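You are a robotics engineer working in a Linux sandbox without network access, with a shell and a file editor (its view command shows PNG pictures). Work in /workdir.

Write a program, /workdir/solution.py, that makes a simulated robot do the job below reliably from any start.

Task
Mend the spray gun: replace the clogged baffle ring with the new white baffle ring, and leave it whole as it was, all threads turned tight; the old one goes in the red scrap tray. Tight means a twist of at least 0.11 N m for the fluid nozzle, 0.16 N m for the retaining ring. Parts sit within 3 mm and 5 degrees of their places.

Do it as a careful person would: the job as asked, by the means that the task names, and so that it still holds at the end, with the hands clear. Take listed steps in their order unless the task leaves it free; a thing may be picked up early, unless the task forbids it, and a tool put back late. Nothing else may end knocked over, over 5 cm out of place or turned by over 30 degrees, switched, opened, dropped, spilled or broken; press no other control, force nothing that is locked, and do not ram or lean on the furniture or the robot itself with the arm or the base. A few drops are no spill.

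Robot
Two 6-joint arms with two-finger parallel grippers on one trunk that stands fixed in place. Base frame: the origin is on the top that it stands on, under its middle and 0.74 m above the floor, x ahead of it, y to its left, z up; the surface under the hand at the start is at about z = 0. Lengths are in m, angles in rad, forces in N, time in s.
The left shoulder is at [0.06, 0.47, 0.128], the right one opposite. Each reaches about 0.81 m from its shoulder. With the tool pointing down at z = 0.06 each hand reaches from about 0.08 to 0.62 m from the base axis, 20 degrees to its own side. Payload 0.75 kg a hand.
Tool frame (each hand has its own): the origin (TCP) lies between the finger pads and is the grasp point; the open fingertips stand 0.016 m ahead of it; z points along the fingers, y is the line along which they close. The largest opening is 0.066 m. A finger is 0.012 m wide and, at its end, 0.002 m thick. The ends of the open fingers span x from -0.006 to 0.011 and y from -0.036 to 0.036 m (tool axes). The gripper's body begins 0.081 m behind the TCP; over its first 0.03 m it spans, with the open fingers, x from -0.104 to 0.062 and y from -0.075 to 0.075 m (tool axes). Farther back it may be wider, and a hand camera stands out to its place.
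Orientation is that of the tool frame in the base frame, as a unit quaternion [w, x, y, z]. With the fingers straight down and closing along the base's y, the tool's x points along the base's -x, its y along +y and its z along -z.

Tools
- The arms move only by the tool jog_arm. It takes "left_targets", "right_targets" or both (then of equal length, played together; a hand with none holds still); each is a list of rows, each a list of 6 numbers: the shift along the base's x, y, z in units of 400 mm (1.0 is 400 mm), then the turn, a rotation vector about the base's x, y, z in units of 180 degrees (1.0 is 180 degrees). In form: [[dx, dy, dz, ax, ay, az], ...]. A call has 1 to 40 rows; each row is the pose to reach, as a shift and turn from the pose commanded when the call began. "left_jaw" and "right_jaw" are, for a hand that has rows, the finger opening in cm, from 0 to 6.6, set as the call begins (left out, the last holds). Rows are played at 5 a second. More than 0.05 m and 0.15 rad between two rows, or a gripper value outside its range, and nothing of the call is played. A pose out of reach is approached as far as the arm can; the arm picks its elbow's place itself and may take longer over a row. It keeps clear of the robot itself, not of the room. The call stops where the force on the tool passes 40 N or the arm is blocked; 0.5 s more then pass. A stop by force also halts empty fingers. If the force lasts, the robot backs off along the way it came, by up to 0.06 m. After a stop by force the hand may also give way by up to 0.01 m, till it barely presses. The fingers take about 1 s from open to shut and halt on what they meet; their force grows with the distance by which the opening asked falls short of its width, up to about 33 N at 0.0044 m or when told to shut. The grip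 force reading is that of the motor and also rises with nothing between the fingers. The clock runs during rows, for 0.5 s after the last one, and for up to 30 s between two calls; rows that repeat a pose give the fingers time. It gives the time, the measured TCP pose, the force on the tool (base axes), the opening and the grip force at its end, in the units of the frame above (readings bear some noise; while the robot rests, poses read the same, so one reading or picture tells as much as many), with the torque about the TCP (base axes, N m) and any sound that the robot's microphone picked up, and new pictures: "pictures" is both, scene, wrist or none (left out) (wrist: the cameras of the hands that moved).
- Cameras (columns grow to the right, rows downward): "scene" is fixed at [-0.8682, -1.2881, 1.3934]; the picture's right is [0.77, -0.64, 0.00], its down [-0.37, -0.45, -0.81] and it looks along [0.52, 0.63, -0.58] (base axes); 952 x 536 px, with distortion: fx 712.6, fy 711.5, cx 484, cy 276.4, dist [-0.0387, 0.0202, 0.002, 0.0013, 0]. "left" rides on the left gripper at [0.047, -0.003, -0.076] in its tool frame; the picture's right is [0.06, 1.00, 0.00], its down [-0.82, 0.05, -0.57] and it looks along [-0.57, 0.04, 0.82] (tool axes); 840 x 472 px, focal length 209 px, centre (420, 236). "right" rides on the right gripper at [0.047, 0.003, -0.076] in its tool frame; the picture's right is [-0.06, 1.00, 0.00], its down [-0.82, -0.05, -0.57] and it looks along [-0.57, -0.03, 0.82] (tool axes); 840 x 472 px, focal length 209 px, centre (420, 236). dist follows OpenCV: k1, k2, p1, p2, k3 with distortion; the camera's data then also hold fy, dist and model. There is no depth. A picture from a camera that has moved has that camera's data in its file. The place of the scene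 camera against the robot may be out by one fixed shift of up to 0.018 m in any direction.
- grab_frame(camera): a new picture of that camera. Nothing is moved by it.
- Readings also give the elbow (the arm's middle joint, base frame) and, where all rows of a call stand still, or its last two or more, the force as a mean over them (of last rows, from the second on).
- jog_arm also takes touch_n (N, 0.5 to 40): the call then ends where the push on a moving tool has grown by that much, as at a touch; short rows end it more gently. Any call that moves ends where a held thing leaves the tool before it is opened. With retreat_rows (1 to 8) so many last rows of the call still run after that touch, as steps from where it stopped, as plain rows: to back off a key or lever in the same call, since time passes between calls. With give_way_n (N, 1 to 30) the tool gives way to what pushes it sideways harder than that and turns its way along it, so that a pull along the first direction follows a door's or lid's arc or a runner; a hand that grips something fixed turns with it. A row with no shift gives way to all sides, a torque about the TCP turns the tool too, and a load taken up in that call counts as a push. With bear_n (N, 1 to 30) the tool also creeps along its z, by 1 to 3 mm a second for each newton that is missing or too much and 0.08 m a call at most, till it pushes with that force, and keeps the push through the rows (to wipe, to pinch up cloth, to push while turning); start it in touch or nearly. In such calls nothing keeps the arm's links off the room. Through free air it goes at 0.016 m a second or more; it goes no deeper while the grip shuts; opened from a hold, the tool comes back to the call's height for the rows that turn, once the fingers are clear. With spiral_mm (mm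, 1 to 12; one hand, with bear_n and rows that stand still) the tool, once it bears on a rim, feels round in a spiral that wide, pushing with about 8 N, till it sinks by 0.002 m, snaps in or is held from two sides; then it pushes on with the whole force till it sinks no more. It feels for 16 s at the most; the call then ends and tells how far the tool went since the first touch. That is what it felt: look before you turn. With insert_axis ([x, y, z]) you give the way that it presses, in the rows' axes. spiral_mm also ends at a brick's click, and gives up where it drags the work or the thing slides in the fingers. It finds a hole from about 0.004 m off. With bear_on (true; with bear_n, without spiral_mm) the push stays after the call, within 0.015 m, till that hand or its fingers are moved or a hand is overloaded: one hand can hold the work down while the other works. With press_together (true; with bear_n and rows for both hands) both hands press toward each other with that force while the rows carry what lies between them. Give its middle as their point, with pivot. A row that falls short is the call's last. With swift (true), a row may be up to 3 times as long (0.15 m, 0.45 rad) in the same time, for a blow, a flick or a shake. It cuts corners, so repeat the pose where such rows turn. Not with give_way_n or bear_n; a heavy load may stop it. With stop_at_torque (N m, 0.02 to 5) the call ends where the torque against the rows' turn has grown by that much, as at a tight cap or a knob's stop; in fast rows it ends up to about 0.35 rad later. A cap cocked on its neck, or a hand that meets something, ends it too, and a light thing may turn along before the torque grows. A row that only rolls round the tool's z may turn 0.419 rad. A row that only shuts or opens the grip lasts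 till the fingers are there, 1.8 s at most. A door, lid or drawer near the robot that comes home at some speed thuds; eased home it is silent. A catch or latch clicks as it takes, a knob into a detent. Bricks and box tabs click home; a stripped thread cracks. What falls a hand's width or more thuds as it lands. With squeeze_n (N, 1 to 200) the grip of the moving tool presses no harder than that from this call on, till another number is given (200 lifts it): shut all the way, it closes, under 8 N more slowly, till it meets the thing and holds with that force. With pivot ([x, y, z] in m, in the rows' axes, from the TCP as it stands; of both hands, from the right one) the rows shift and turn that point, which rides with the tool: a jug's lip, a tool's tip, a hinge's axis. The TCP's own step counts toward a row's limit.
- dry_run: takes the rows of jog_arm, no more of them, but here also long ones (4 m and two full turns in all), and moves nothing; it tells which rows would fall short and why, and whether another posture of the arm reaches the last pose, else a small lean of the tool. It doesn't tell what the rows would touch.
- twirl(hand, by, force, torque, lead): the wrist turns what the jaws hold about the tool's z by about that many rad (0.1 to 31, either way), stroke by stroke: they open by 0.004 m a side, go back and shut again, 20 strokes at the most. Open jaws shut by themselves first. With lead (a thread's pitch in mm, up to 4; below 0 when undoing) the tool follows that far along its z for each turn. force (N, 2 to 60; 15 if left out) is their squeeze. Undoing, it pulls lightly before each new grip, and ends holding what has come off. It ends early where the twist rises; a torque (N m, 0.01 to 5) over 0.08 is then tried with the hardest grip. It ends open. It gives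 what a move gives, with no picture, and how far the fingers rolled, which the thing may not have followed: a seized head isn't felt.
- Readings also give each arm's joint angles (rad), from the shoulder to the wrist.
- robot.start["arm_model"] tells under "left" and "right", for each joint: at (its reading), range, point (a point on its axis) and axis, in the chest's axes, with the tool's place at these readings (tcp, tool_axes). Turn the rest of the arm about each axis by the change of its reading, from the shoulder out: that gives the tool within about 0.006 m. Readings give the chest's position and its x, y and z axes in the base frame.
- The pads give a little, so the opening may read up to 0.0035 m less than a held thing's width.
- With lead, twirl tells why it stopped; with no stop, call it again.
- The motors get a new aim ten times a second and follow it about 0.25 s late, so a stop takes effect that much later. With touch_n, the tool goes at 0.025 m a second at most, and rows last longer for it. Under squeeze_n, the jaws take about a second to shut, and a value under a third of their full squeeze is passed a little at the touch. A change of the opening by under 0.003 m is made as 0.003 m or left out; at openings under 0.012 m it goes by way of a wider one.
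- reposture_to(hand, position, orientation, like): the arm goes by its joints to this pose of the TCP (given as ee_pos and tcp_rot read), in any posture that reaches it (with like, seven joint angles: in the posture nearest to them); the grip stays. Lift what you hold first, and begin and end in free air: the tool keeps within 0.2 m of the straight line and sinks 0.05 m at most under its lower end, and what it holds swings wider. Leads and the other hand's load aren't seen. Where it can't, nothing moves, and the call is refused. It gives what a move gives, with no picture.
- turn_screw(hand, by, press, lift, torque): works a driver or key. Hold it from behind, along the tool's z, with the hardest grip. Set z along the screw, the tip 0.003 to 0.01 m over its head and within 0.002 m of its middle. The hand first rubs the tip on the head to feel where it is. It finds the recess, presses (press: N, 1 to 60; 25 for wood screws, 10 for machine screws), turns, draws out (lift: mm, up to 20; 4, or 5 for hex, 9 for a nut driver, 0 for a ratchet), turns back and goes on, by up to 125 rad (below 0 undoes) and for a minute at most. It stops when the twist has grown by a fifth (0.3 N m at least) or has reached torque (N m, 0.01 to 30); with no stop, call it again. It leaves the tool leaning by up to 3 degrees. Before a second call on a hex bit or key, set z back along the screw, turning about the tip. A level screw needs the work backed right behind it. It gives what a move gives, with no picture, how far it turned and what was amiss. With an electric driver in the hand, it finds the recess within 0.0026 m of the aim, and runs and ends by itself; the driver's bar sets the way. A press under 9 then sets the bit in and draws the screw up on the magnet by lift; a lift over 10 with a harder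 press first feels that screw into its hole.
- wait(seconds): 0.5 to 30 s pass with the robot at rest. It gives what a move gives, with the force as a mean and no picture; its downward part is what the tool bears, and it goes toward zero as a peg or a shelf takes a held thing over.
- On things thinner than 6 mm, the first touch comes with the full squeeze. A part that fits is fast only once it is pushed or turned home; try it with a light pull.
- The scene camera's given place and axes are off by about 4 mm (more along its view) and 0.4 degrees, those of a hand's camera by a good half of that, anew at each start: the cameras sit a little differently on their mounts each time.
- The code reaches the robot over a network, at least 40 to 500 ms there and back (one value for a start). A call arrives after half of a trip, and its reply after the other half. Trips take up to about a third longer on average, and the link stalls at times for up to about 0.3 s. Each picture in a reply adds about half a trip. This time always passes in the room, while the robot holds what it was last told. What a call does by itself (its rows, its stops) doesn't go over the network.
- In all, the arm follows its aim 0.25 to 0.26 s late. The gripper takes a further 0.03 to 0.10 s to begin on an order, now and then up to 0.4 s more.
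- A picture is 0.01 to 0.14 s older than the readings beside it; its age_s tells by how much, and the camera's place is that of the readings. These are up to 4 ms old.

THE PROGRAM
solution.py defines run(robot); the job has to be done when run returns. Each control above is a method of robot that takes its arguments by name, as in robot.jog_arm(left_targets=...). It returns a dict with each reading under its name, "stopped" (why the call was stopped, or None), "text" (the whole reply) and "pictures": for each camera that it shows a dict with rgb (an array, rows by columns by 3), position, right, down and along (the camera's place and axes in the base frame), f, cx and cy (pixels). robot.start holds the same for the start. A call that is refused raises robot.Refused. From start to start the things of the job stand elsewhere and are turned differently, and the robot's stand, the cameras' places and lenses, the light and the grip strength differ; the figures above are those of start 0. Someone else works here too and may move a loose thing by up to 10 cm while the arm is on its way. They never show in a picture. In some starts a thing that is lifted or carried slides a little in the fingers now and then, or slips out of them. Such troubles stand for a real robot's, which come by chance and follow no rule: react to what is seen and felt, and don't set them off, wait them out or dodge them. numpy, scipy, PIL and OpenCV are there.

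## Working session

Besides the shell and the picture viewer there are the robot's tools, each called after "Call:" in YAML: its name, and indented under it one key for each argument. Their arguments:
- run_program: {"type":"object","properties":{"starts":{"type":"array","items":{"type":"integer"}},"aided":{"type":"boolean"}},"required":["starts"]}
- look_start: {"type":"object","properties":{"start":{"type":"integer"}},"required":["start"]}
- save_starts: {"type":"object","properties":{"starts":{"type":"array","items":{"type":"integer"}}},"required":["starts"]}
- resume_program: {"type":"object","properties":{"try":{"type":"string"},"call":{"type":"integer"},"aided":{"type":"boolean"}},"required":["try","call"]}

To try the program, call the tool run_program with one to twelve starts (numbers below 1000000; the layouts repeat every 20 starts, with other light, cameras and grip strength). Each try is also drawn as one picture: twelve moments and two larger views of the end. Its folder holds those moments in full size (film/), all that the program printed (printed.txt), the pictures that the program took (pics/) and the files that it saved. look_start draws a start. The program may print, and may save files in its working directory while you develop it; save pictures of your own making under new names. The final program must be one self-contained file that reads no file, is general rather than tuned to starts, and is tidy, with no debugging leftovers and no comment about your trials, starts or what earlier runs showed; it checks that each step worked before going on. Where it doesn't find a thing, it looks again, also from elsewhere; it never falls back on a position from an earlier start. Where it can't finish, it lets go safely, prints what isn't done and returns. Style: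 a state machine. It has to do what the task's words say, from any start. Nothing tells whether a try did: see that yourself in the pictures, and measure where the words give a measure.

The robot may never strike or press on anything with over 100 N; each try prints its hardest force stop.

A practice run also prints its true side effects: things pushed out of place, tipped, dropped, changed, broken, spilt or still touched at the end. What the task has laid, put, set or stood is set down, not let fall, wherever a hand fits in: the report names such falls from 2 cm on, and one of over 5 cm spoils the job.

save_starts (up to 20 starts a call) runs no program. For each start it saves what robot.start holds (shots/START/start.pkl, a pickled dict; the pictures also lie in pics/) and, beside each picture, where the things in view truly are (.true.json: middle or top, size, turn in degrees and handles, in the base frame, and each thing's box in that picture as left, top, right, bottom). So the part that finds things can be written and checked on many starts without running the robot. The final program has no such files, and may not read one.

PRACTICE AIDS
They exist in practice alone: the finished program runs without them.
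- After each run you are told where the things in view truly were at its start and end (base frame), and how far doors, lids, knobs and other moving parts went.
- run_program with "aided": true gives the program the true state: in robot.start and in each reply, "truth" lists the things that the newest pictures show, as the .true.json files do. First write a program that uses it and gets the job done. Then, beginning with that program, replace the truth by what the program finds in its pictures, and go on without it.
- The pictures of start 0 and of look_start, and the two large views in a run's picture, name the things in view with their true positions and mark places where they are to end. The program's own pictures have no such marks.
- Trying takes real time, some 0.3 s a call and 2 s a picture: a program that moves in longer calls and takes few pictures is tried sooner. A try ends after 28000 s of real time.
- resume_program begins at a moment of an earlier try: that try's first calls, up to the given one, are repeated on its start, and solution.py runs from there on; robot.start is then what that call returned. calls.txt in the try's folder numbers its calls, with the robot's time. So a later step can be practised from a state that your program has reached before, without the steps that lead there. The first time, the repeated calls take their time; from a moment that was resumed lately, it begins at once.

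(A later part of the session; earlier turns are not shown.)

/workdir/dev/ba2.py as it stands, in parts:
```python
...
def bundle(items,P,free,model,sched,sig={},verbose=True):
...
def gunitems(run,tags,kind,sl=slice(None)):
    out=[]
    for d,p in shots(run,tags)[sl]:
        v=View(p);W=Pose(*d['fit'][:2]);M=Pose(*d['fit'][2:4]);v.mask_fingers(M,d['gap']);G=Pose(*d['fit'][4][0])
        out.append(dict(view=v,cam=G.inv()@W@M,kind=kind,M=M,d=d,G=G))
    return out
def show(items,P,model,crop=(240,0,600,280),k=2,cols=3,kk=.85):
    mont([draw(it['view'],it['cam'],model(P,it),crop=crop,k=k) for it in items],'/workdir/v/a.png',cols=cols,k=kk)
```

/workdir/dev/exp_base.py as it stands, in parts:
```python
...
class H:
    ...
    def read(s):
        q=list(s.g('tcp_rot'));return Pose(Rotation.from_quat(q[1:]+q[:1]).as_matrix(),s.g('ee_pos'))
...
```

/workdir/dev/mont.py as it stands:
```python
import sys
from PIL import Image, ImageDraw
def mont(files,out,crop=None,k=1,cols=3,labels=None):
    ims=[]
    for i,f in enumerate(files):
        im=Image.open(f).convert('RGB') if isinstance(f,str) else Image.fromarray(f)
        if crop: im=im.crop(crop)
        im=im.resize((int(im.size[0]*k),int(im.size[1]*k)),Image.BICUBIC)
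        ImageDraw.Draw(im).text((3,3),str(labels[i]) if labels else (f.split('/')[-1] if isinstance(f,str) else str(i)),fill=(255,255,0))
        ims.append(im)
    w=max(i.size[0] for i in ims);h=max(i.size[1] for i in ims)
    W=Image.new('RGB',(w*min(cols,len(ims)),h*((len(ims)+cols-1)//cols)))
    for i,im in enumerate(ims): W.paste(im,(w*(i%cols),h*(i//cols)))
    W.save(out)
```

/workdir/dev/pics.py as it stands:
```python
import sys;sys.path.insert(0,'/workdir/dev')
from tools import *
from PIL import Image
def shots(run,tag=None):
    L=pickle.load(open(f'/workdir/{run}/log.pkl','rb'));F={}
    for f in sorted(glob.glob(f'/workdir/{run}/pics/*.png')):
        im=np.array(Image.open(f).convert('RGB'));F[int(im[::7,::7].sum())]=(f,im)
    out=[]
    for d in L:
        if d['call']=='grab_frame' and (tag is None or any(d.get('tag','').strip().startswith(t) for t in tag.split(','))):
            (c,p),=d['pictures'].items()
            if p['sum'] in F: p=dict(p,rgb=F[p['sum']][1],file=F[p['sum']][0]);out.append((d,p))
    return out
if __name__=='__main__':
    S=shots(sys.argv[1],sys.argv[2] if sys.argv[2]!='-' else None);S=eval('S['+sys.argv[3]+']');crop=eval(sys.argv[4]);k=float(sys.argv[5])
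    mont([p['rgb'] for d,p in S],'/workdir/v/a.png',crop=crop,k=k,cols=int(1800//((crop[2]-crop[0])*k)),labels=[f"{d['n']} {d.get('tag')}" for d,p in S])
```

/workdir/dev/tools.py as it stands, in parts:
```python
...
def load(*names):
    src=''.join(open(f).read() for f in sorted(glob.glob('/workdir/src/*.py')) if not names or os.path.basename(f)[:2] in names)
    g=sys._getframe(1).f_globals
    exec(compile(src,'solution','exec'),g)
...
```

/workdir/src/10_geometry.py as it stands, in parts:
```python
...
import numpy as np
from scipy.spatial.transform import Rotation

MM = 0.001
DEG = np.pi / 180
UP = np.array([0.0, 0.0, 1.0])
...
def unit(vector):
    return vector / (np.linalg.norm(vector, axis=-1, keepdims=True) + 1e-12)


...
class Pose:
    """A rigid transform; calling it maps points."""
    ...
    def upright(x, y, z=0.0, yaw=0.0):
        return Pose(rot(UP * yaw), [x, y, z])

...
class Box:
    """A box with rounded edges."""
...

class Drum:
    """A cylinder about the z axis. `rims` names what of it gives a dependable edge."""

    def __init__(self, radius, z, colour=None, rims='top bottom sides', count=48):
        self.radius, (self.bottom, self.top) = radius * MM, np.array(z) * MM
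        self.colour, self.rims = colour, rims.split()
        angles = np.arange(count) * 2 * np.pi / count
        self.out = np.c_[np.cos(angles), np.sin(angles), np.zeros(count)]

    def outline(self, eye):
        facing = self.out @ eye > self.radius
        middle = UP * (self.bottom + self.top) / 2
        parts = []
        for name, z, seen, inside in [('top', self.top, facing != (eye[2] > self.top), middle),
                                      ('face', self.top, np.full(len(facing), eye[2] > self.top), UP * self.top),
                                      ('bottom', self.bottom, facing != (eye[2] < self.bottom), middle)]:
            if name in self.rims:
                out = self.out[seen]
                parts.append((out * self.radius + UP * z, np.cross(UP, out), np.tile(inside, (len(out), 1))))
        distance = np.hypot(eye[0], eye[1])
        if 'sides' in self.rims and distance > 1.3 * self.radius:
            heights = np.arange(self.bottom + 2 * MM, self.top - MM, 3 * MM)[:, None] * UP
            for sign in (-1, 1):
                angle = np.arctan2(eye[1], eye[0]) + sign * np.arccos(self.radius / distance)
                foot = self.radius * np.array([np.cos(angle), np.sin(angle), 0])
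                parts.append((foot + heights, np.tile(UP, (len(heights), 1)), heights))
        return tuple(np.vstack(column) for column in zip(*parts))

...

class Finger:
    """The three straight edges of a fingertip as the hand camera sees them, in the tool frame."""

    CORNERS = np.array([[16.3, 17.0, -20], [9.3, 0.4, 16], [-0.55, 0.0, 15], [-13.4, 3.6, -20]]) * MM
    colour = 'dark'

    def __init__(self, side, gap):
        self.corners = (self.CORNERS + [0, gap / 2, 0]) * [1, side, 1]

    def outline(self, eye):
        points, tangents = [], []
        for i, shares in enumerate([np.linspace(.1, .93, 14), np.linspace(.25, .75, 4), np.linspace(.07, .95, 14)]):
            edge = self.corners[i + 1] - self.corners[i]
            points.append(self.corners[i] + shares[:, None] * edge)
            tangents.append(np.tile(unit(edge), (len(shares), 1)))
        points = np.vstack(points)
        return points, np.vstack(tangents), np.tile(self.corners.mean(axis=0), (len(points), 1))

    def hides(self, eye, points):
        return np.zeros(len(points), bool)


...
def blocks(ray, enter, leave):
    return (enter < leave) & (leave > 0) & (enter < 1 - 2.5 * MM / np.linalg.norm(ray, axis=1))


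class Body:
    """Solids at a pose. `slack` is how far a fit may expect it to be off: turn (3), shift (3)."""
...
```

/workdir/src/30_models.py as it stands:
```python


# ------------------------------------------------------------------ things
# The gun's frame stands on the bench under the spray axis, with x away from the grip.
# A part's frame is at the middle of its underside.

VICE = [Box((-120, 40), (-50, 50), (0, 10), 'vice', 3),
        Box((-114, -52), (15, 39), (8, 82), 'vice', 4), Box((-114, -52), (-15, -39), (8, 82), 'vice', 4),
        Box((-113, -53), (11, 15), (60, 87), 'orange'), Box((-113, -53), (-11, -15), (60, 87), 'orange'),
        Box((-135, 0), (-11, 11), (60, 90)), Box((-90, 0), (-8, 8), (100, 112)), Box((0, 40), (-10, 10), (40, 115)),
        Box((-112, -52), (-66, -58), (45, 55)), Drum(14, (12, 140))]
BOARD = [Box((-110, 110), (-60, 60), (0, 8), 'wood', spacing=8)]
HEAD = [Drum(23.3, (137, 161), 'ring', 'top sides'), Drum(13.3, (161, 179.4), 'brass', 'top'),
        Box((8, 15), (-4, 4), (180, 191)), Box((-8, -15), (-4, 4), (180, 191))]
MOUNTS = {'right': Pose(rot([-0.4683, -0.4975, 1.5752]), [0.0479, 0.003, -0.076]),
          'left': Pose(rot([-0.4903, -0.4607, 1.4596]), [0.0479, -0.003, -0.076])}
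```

View /workdir/v/a.png

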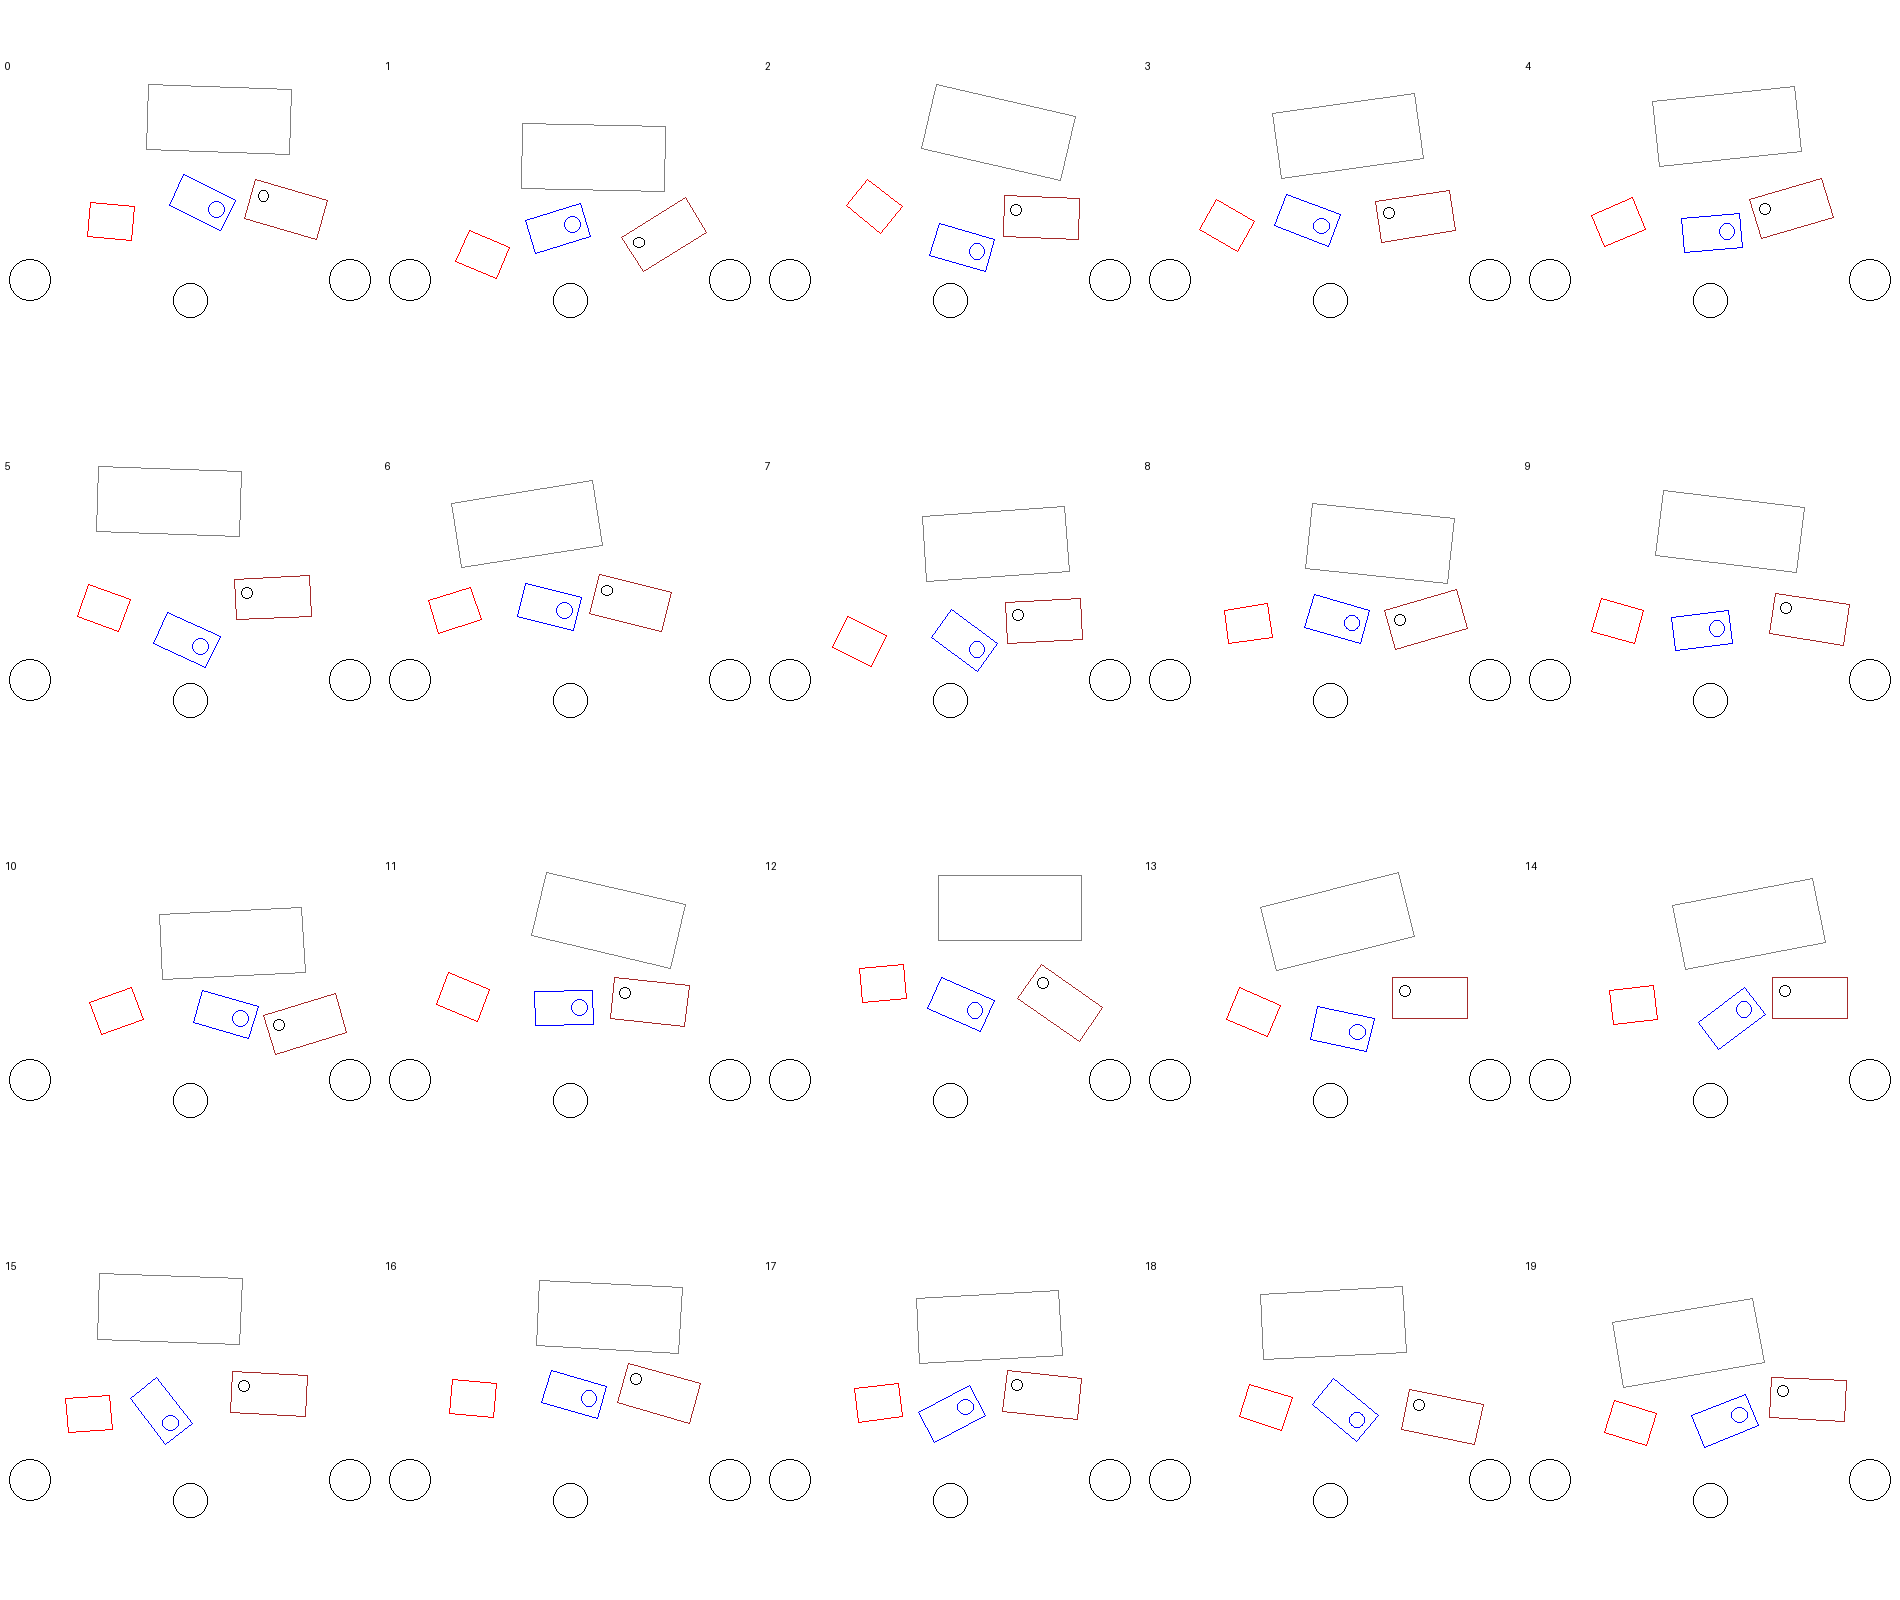

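```bash
cd /workdir; ls runs/017_start9/film | head -20; python3 - <<'E'
import sys,glob;sys.path.insert(0,'dev')
from mont import *
F=sorted(glob.glob('runs/017_start9/film/*.png'))
print(Image.open(F[0]).size)
mont(['shots/9/pics/000_scene.png']+[F[i] for i in (1,3,6,9,11)],'v/a.png',crop=(400,120,700,420),k=2,cols=3)
E
```

```text
00_295s.png
01_330s.png
02_352s.png
03_403s.png
04_426s.png
05_474s.png
06_501s.png
07_557s.png
08_588s.png
09_653s.png
10_688s.png
11_753s.png
(640, 400)
```

View /workdir/v/a.png

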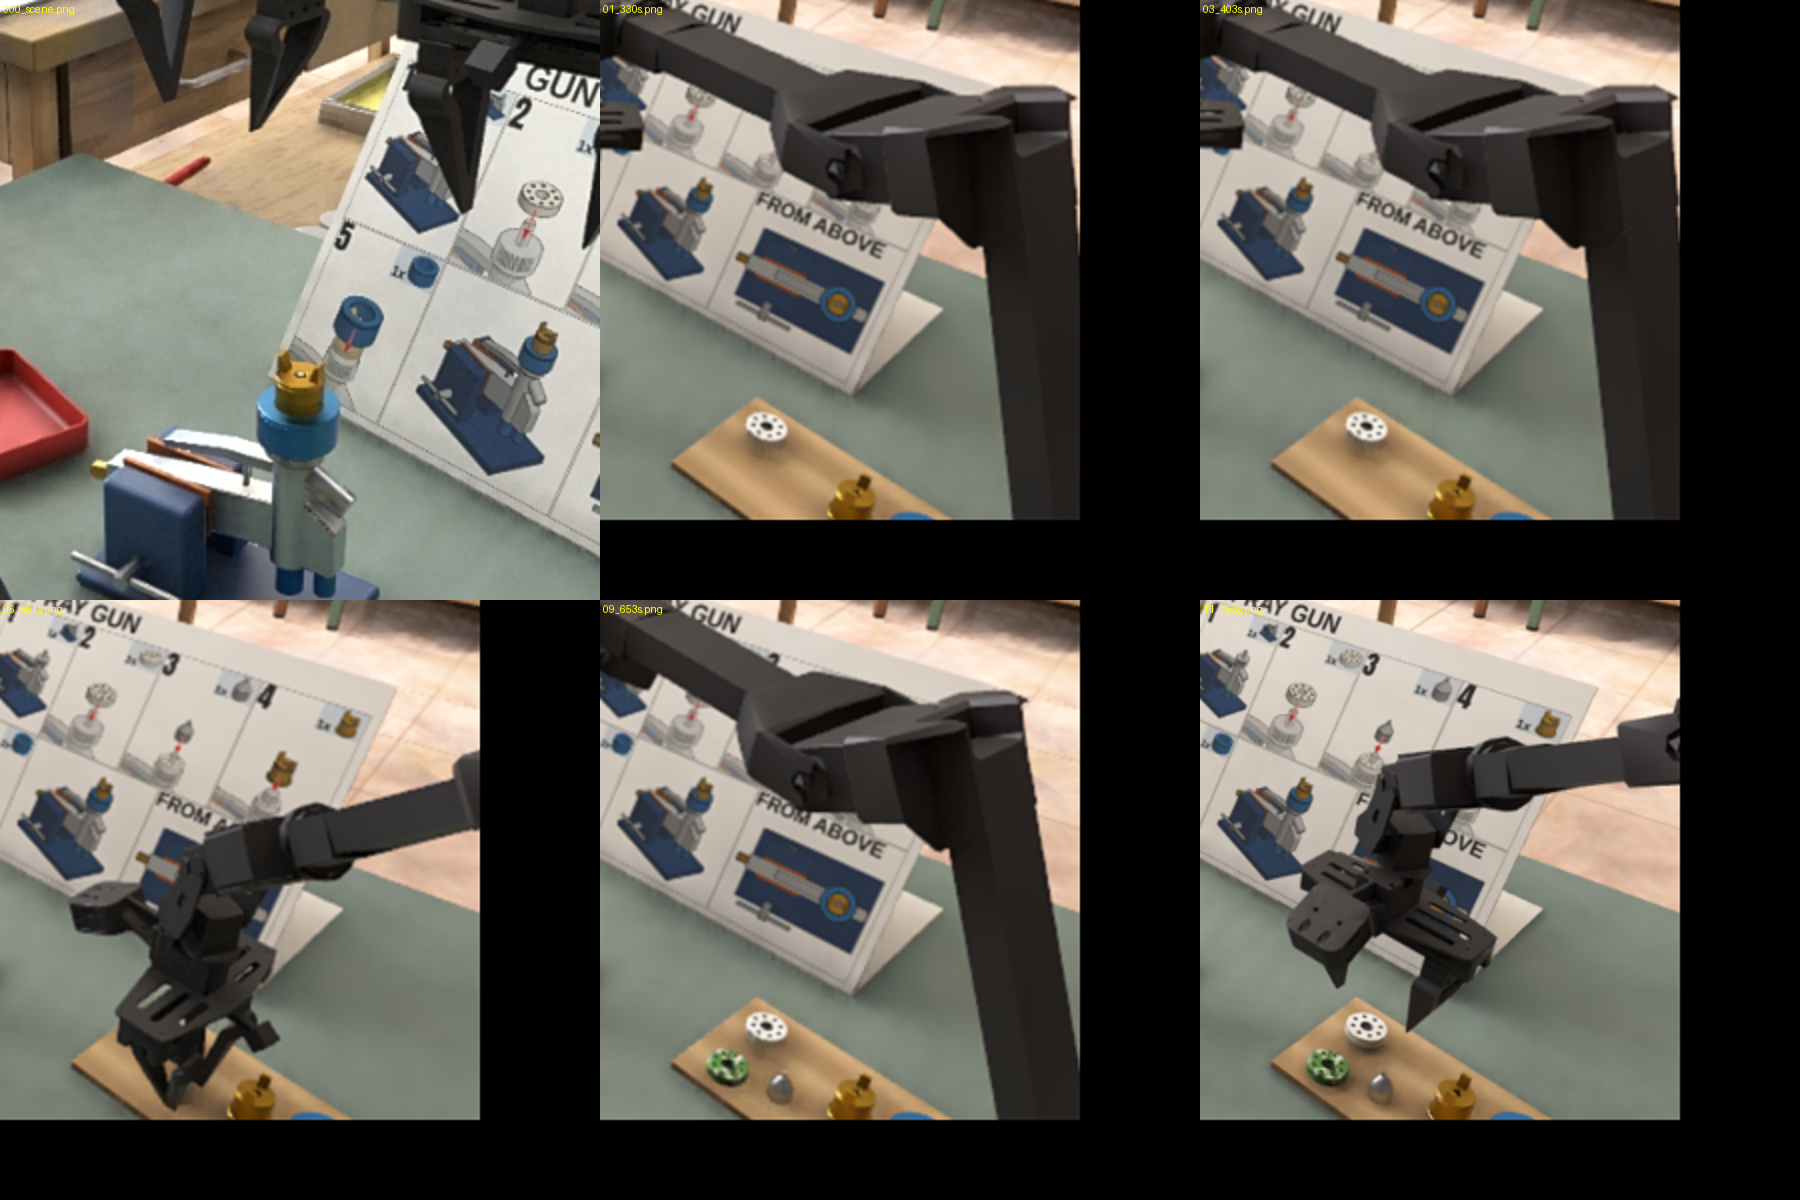

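```bash
cd /workdir; python3 - <<'E'
s=open('src/10_geometry.py').read()
old=s[s.index("class Drum:"):s.index("        distance = np.hypot(eye[0], eye[1])")]
new='''class Drum:
    """A cylinder about the z axis. `rims` names what of it gives a dependable edge: the far or near
    half of its top rim, the rim of a bore, the near half of its bottom rim, its sides."""

    def __init__(self, radius, z, colour=None, rims='far near', count=48):
        self.radius, (self.bottom, self.top) = radius * MM, np.array(z) * MM
        self.colour, self.rims = colour, rims.split()
        angles = np.arange(count) * 2 * np.pi / count
        self.out = np.c_[np.cos(angles), np.sin(angles), np.zeros(count)]

    def outline(self, eye):
        facing = self.out @ eye > self.radius
        parts = []
        for name, z, seen, inside in [('far', self.top, ~facing, 0), ('near', self.top, facing, 0),
                                      ('bore', self.top, facing | ~facing, 2), ('bottom', self.bottom, facing, 0)]:
            if name in self.rims:
                rim = self.out[seen] * self.radius
                parts.append((rim + UP * z, np.cross(UP, self.out[seen]), rim * inside + UP * z))
'''
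s=s.replace(old,new)
new='''class Wedge:
    """A block that tapers in x from its foot to its top; all its edges in sight count."""

    colour = 'metal'

    def __init__(self, foot, top, y, z):
        corners = np.array([[a, b, height] for height, x in zip(z, (foot, top)) for a in x for b in y]) * MM
        self.middle = corners.mean(axis=0)
        self.planes = np.unique(ConvexHull(corners).equations.round(9), axis=0)
        on = abs(np.c_[corners, np.ones(8)] @ self.planes.T) < 1e-7
        points, tangents, faces = [], [], []
        for a, b in itertools.combinations(range(8), 2):
            edge = corners[b] - corners[a]
            if (on[a] & on[b]).sum() == 2 and np.linalg.norm(edge) > 4 * MM:
                for share in (0.2, 0.4, 0.6, 0.8):
                    points.append(corners[a] + share * edge)
                    tangents.append(unit(edge))
                    faces.append(on[a] & on[b])
        self.points, self.tangents, self.faces = map(np.array, (points, tangents, faces))

    def outline(self, eye):
        seen = (self.faces & (self.planes @ np.r_[eye, 1] > 0)).any(axis=1)
        return self.points[seen], self.tangents[seen], np.tile(self.middle, (seen.sum(), 1))

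    def hides(self, eye, points):
        ray = points - eye
        slope = ray @ self.planes[:, :3].T + 1e-12
        crossing = (0.6 * MM - self.planes @ np.r_[eye, 1]) / slope
        return blocks(ray, np.where(slope < 0, crossing, -9).max(axis=1), np.where(slope > 0, crossing, 9).min(axis=1))


class Finger:'''
s=s.replace("class Finger:",new).replace("from scipy.spatial.transform","from scipy.spatial import ConvexHull\nfrom scipy.spatial.transform")
open('src/10_geometry.py','w').write(s)
s=open('src/30_models.py').read().replace("'top sides'","'far sides'").replace("'top')","'far')")
open('src/30_models.py','w').write(s)
E
cat > dev/ba6.py <<'E'
from ba2 import *
P,C=pickle.load(open('dev/ba3.pkl','rb'))
P.update(nr2=17.6,hr=5.2,ch=3.3,h0=7.5,h1=13.1,h2=10.3,h3=13.2,hy=3.9,hz=191,cyaw=0,rb=14.3,fr=16,fz=153.6,fz1=156,br2=16,rr2=22.4,sr2=9.5,pr=3,pz=10,ay=0)
def model(P,it):
    p=type('p',(),P);k=it['kind']
    V=[Box((p.px0,p.px1),(-p.py,p.py),(p.pz0,p.pz),'vice',p.pr)]
    for s in (1,-1): V+=[Box((p.jx0,p.jx1),(s*p.jy0,s*p.jy1),(8,p.jz),'vice',p.jr),Box((-114,-49),(s*11,s*15),(60,85))]
    V+=[Box((-135,0),(-11,11),(60,90)),Box((-90,0),(-8,8),(100,112)),Box((0,40),(-10,10),(40,125)),Box((-112,-52),(-66,-58),(45,55)),Drum(14,(12,130))]
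    neck=[Drum(p.nr,(132,p.nz),'metal','far'),Drum(p.nr2,(140,p.nz),'metal','near')];post=[Drum(p.tr,(150,p.tz),'metal',count=16),Drum(4.5,(146,162))];baf=[Drum(p.br,(146,p.bz),'metal','far'),Drum(p.br2,(146,p.bz),'metal','near')]
    cap=lambda:[Drum(p.cr,(162,p.cz),'brass','far'),Drum(p.ch,(178,p.cz),'metal','bore',16)]+[Wedge((s*p.h0,s*p.h1),(s*p.h2,s*p.h3),(-p.hy,p.hy),(p.cz,p.hz)) for s in (1,-1)]
    H={'bare':lambda:neck+post,'post':lambda:neck+post+baf+[Drum(p.hr,(150,p.bz),'metal','bore',20)],'noz':lambda:neck+baf+[Drum(p.sr,(154,p.sz),'metal','far',32),Drum(p.sr2,(154,p.sz),'metal','near',32),Drum(p.ir,(166,p.iz),'metal',count=12),Drum(6,(166,171))],
       'cap':lambda:neck+cap()+[Drum(p.fr,(p.fz,156),'brass','bottom'),Drum(16,(146,153))],
       'ring':lambda:[Drum(p.rr,(137,p.rz),'ring','far'),Drum(p.rr2,(137,p.rz),'ring','near'),Drum(p.rb,(160,p.rz),'ring','bore')]+cap()}[k]()
    return [Body(V,Pose()),Body(H,Pose.upright(0,0,0,p.cyaw*DEG*(k=='cap')))]
if __name__=='__main__':
    I=gunitems('runs/017_start9','bare','bare')+gunitems('runs/017_start9','post','post')+gunitems('runs/015_start9','noz','noz')+gunitems('runs/014_start9','cap','cap',slice(0,24,2))+gunitems('runs/013_start9','first,210,158,180,start0','ring')
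    for it,c in zip(I,C): it['cam']=Pose(*c)
    I=I[8:16]+I[24:32]+I[40:]
    free='px0 px1 pz jx0 jx1 jy0 jy1 jz nr nr2 nz tr br br2 bz hr cr cz ch h0 h1 h2 h3 hy hz cyaw sr sr2 sz ir rr rr2 rb fr fz'.split()
    bundle(I,P,free,model,[(3,1),(3,1),(2,1),(2,1)],sig=dict(iz=.5,rz=.5,bz=.5,fz=.5))
    pickle.dump((P,[(it['cam'].R,it['cam'].t) for it in I]),open('dev/ba6.pkl','wb'))
    show([I[i] for i in [0,4,8,12,16,20,32,33,34,35,39,40]],P,model,crop=(350,130,490,270),k=4,cols=4,kk=.8)
E
time python3 dev/ba6.py
```

```text
3 6692 mad 0.709; 3 6706 mad 0.434; 2 6623 mad 0.384; 2 6643 mad 0.357; 
px0=-128.91±0.19, px1=39.79±0.11, pz=6.48±0.25, jx0=-111.79±0.15, jx1=-50.47±0.10, jy0=14.56±0.14, jy1=37.81±0.05, jz=82.37±0.17, nr=17.61±0.05, nr2=17.49±0.05, nz=144.83±0.11, tr=3.87±0.02, br=16.00±0.05, br2=16.08±0.05, bz=153.04±0.11, hr=4.77±0.06, cr=13.23±0.04, cz=180.05±0.09, ch=3.10±0.02, h0=7.10±0.03, h1=13.12±0.05, h2=10.14±0.04, h3=12.45±0.04, hy=3.61±0.02, hz=190.71±0.10, cyaw=2.44±0.12, sr=9.40±0.06, sr2=9.46±0.06, sz=166.65±0.15, ir=1.88±0.03, rr=22.60±0.07, rr2=22.56±0.08, rb=13.71±0.06, fr=15.60±0.06, fz=153.39±0.25
real	1m1.725s
user	1m1.360s
sys	0m0.587s
```

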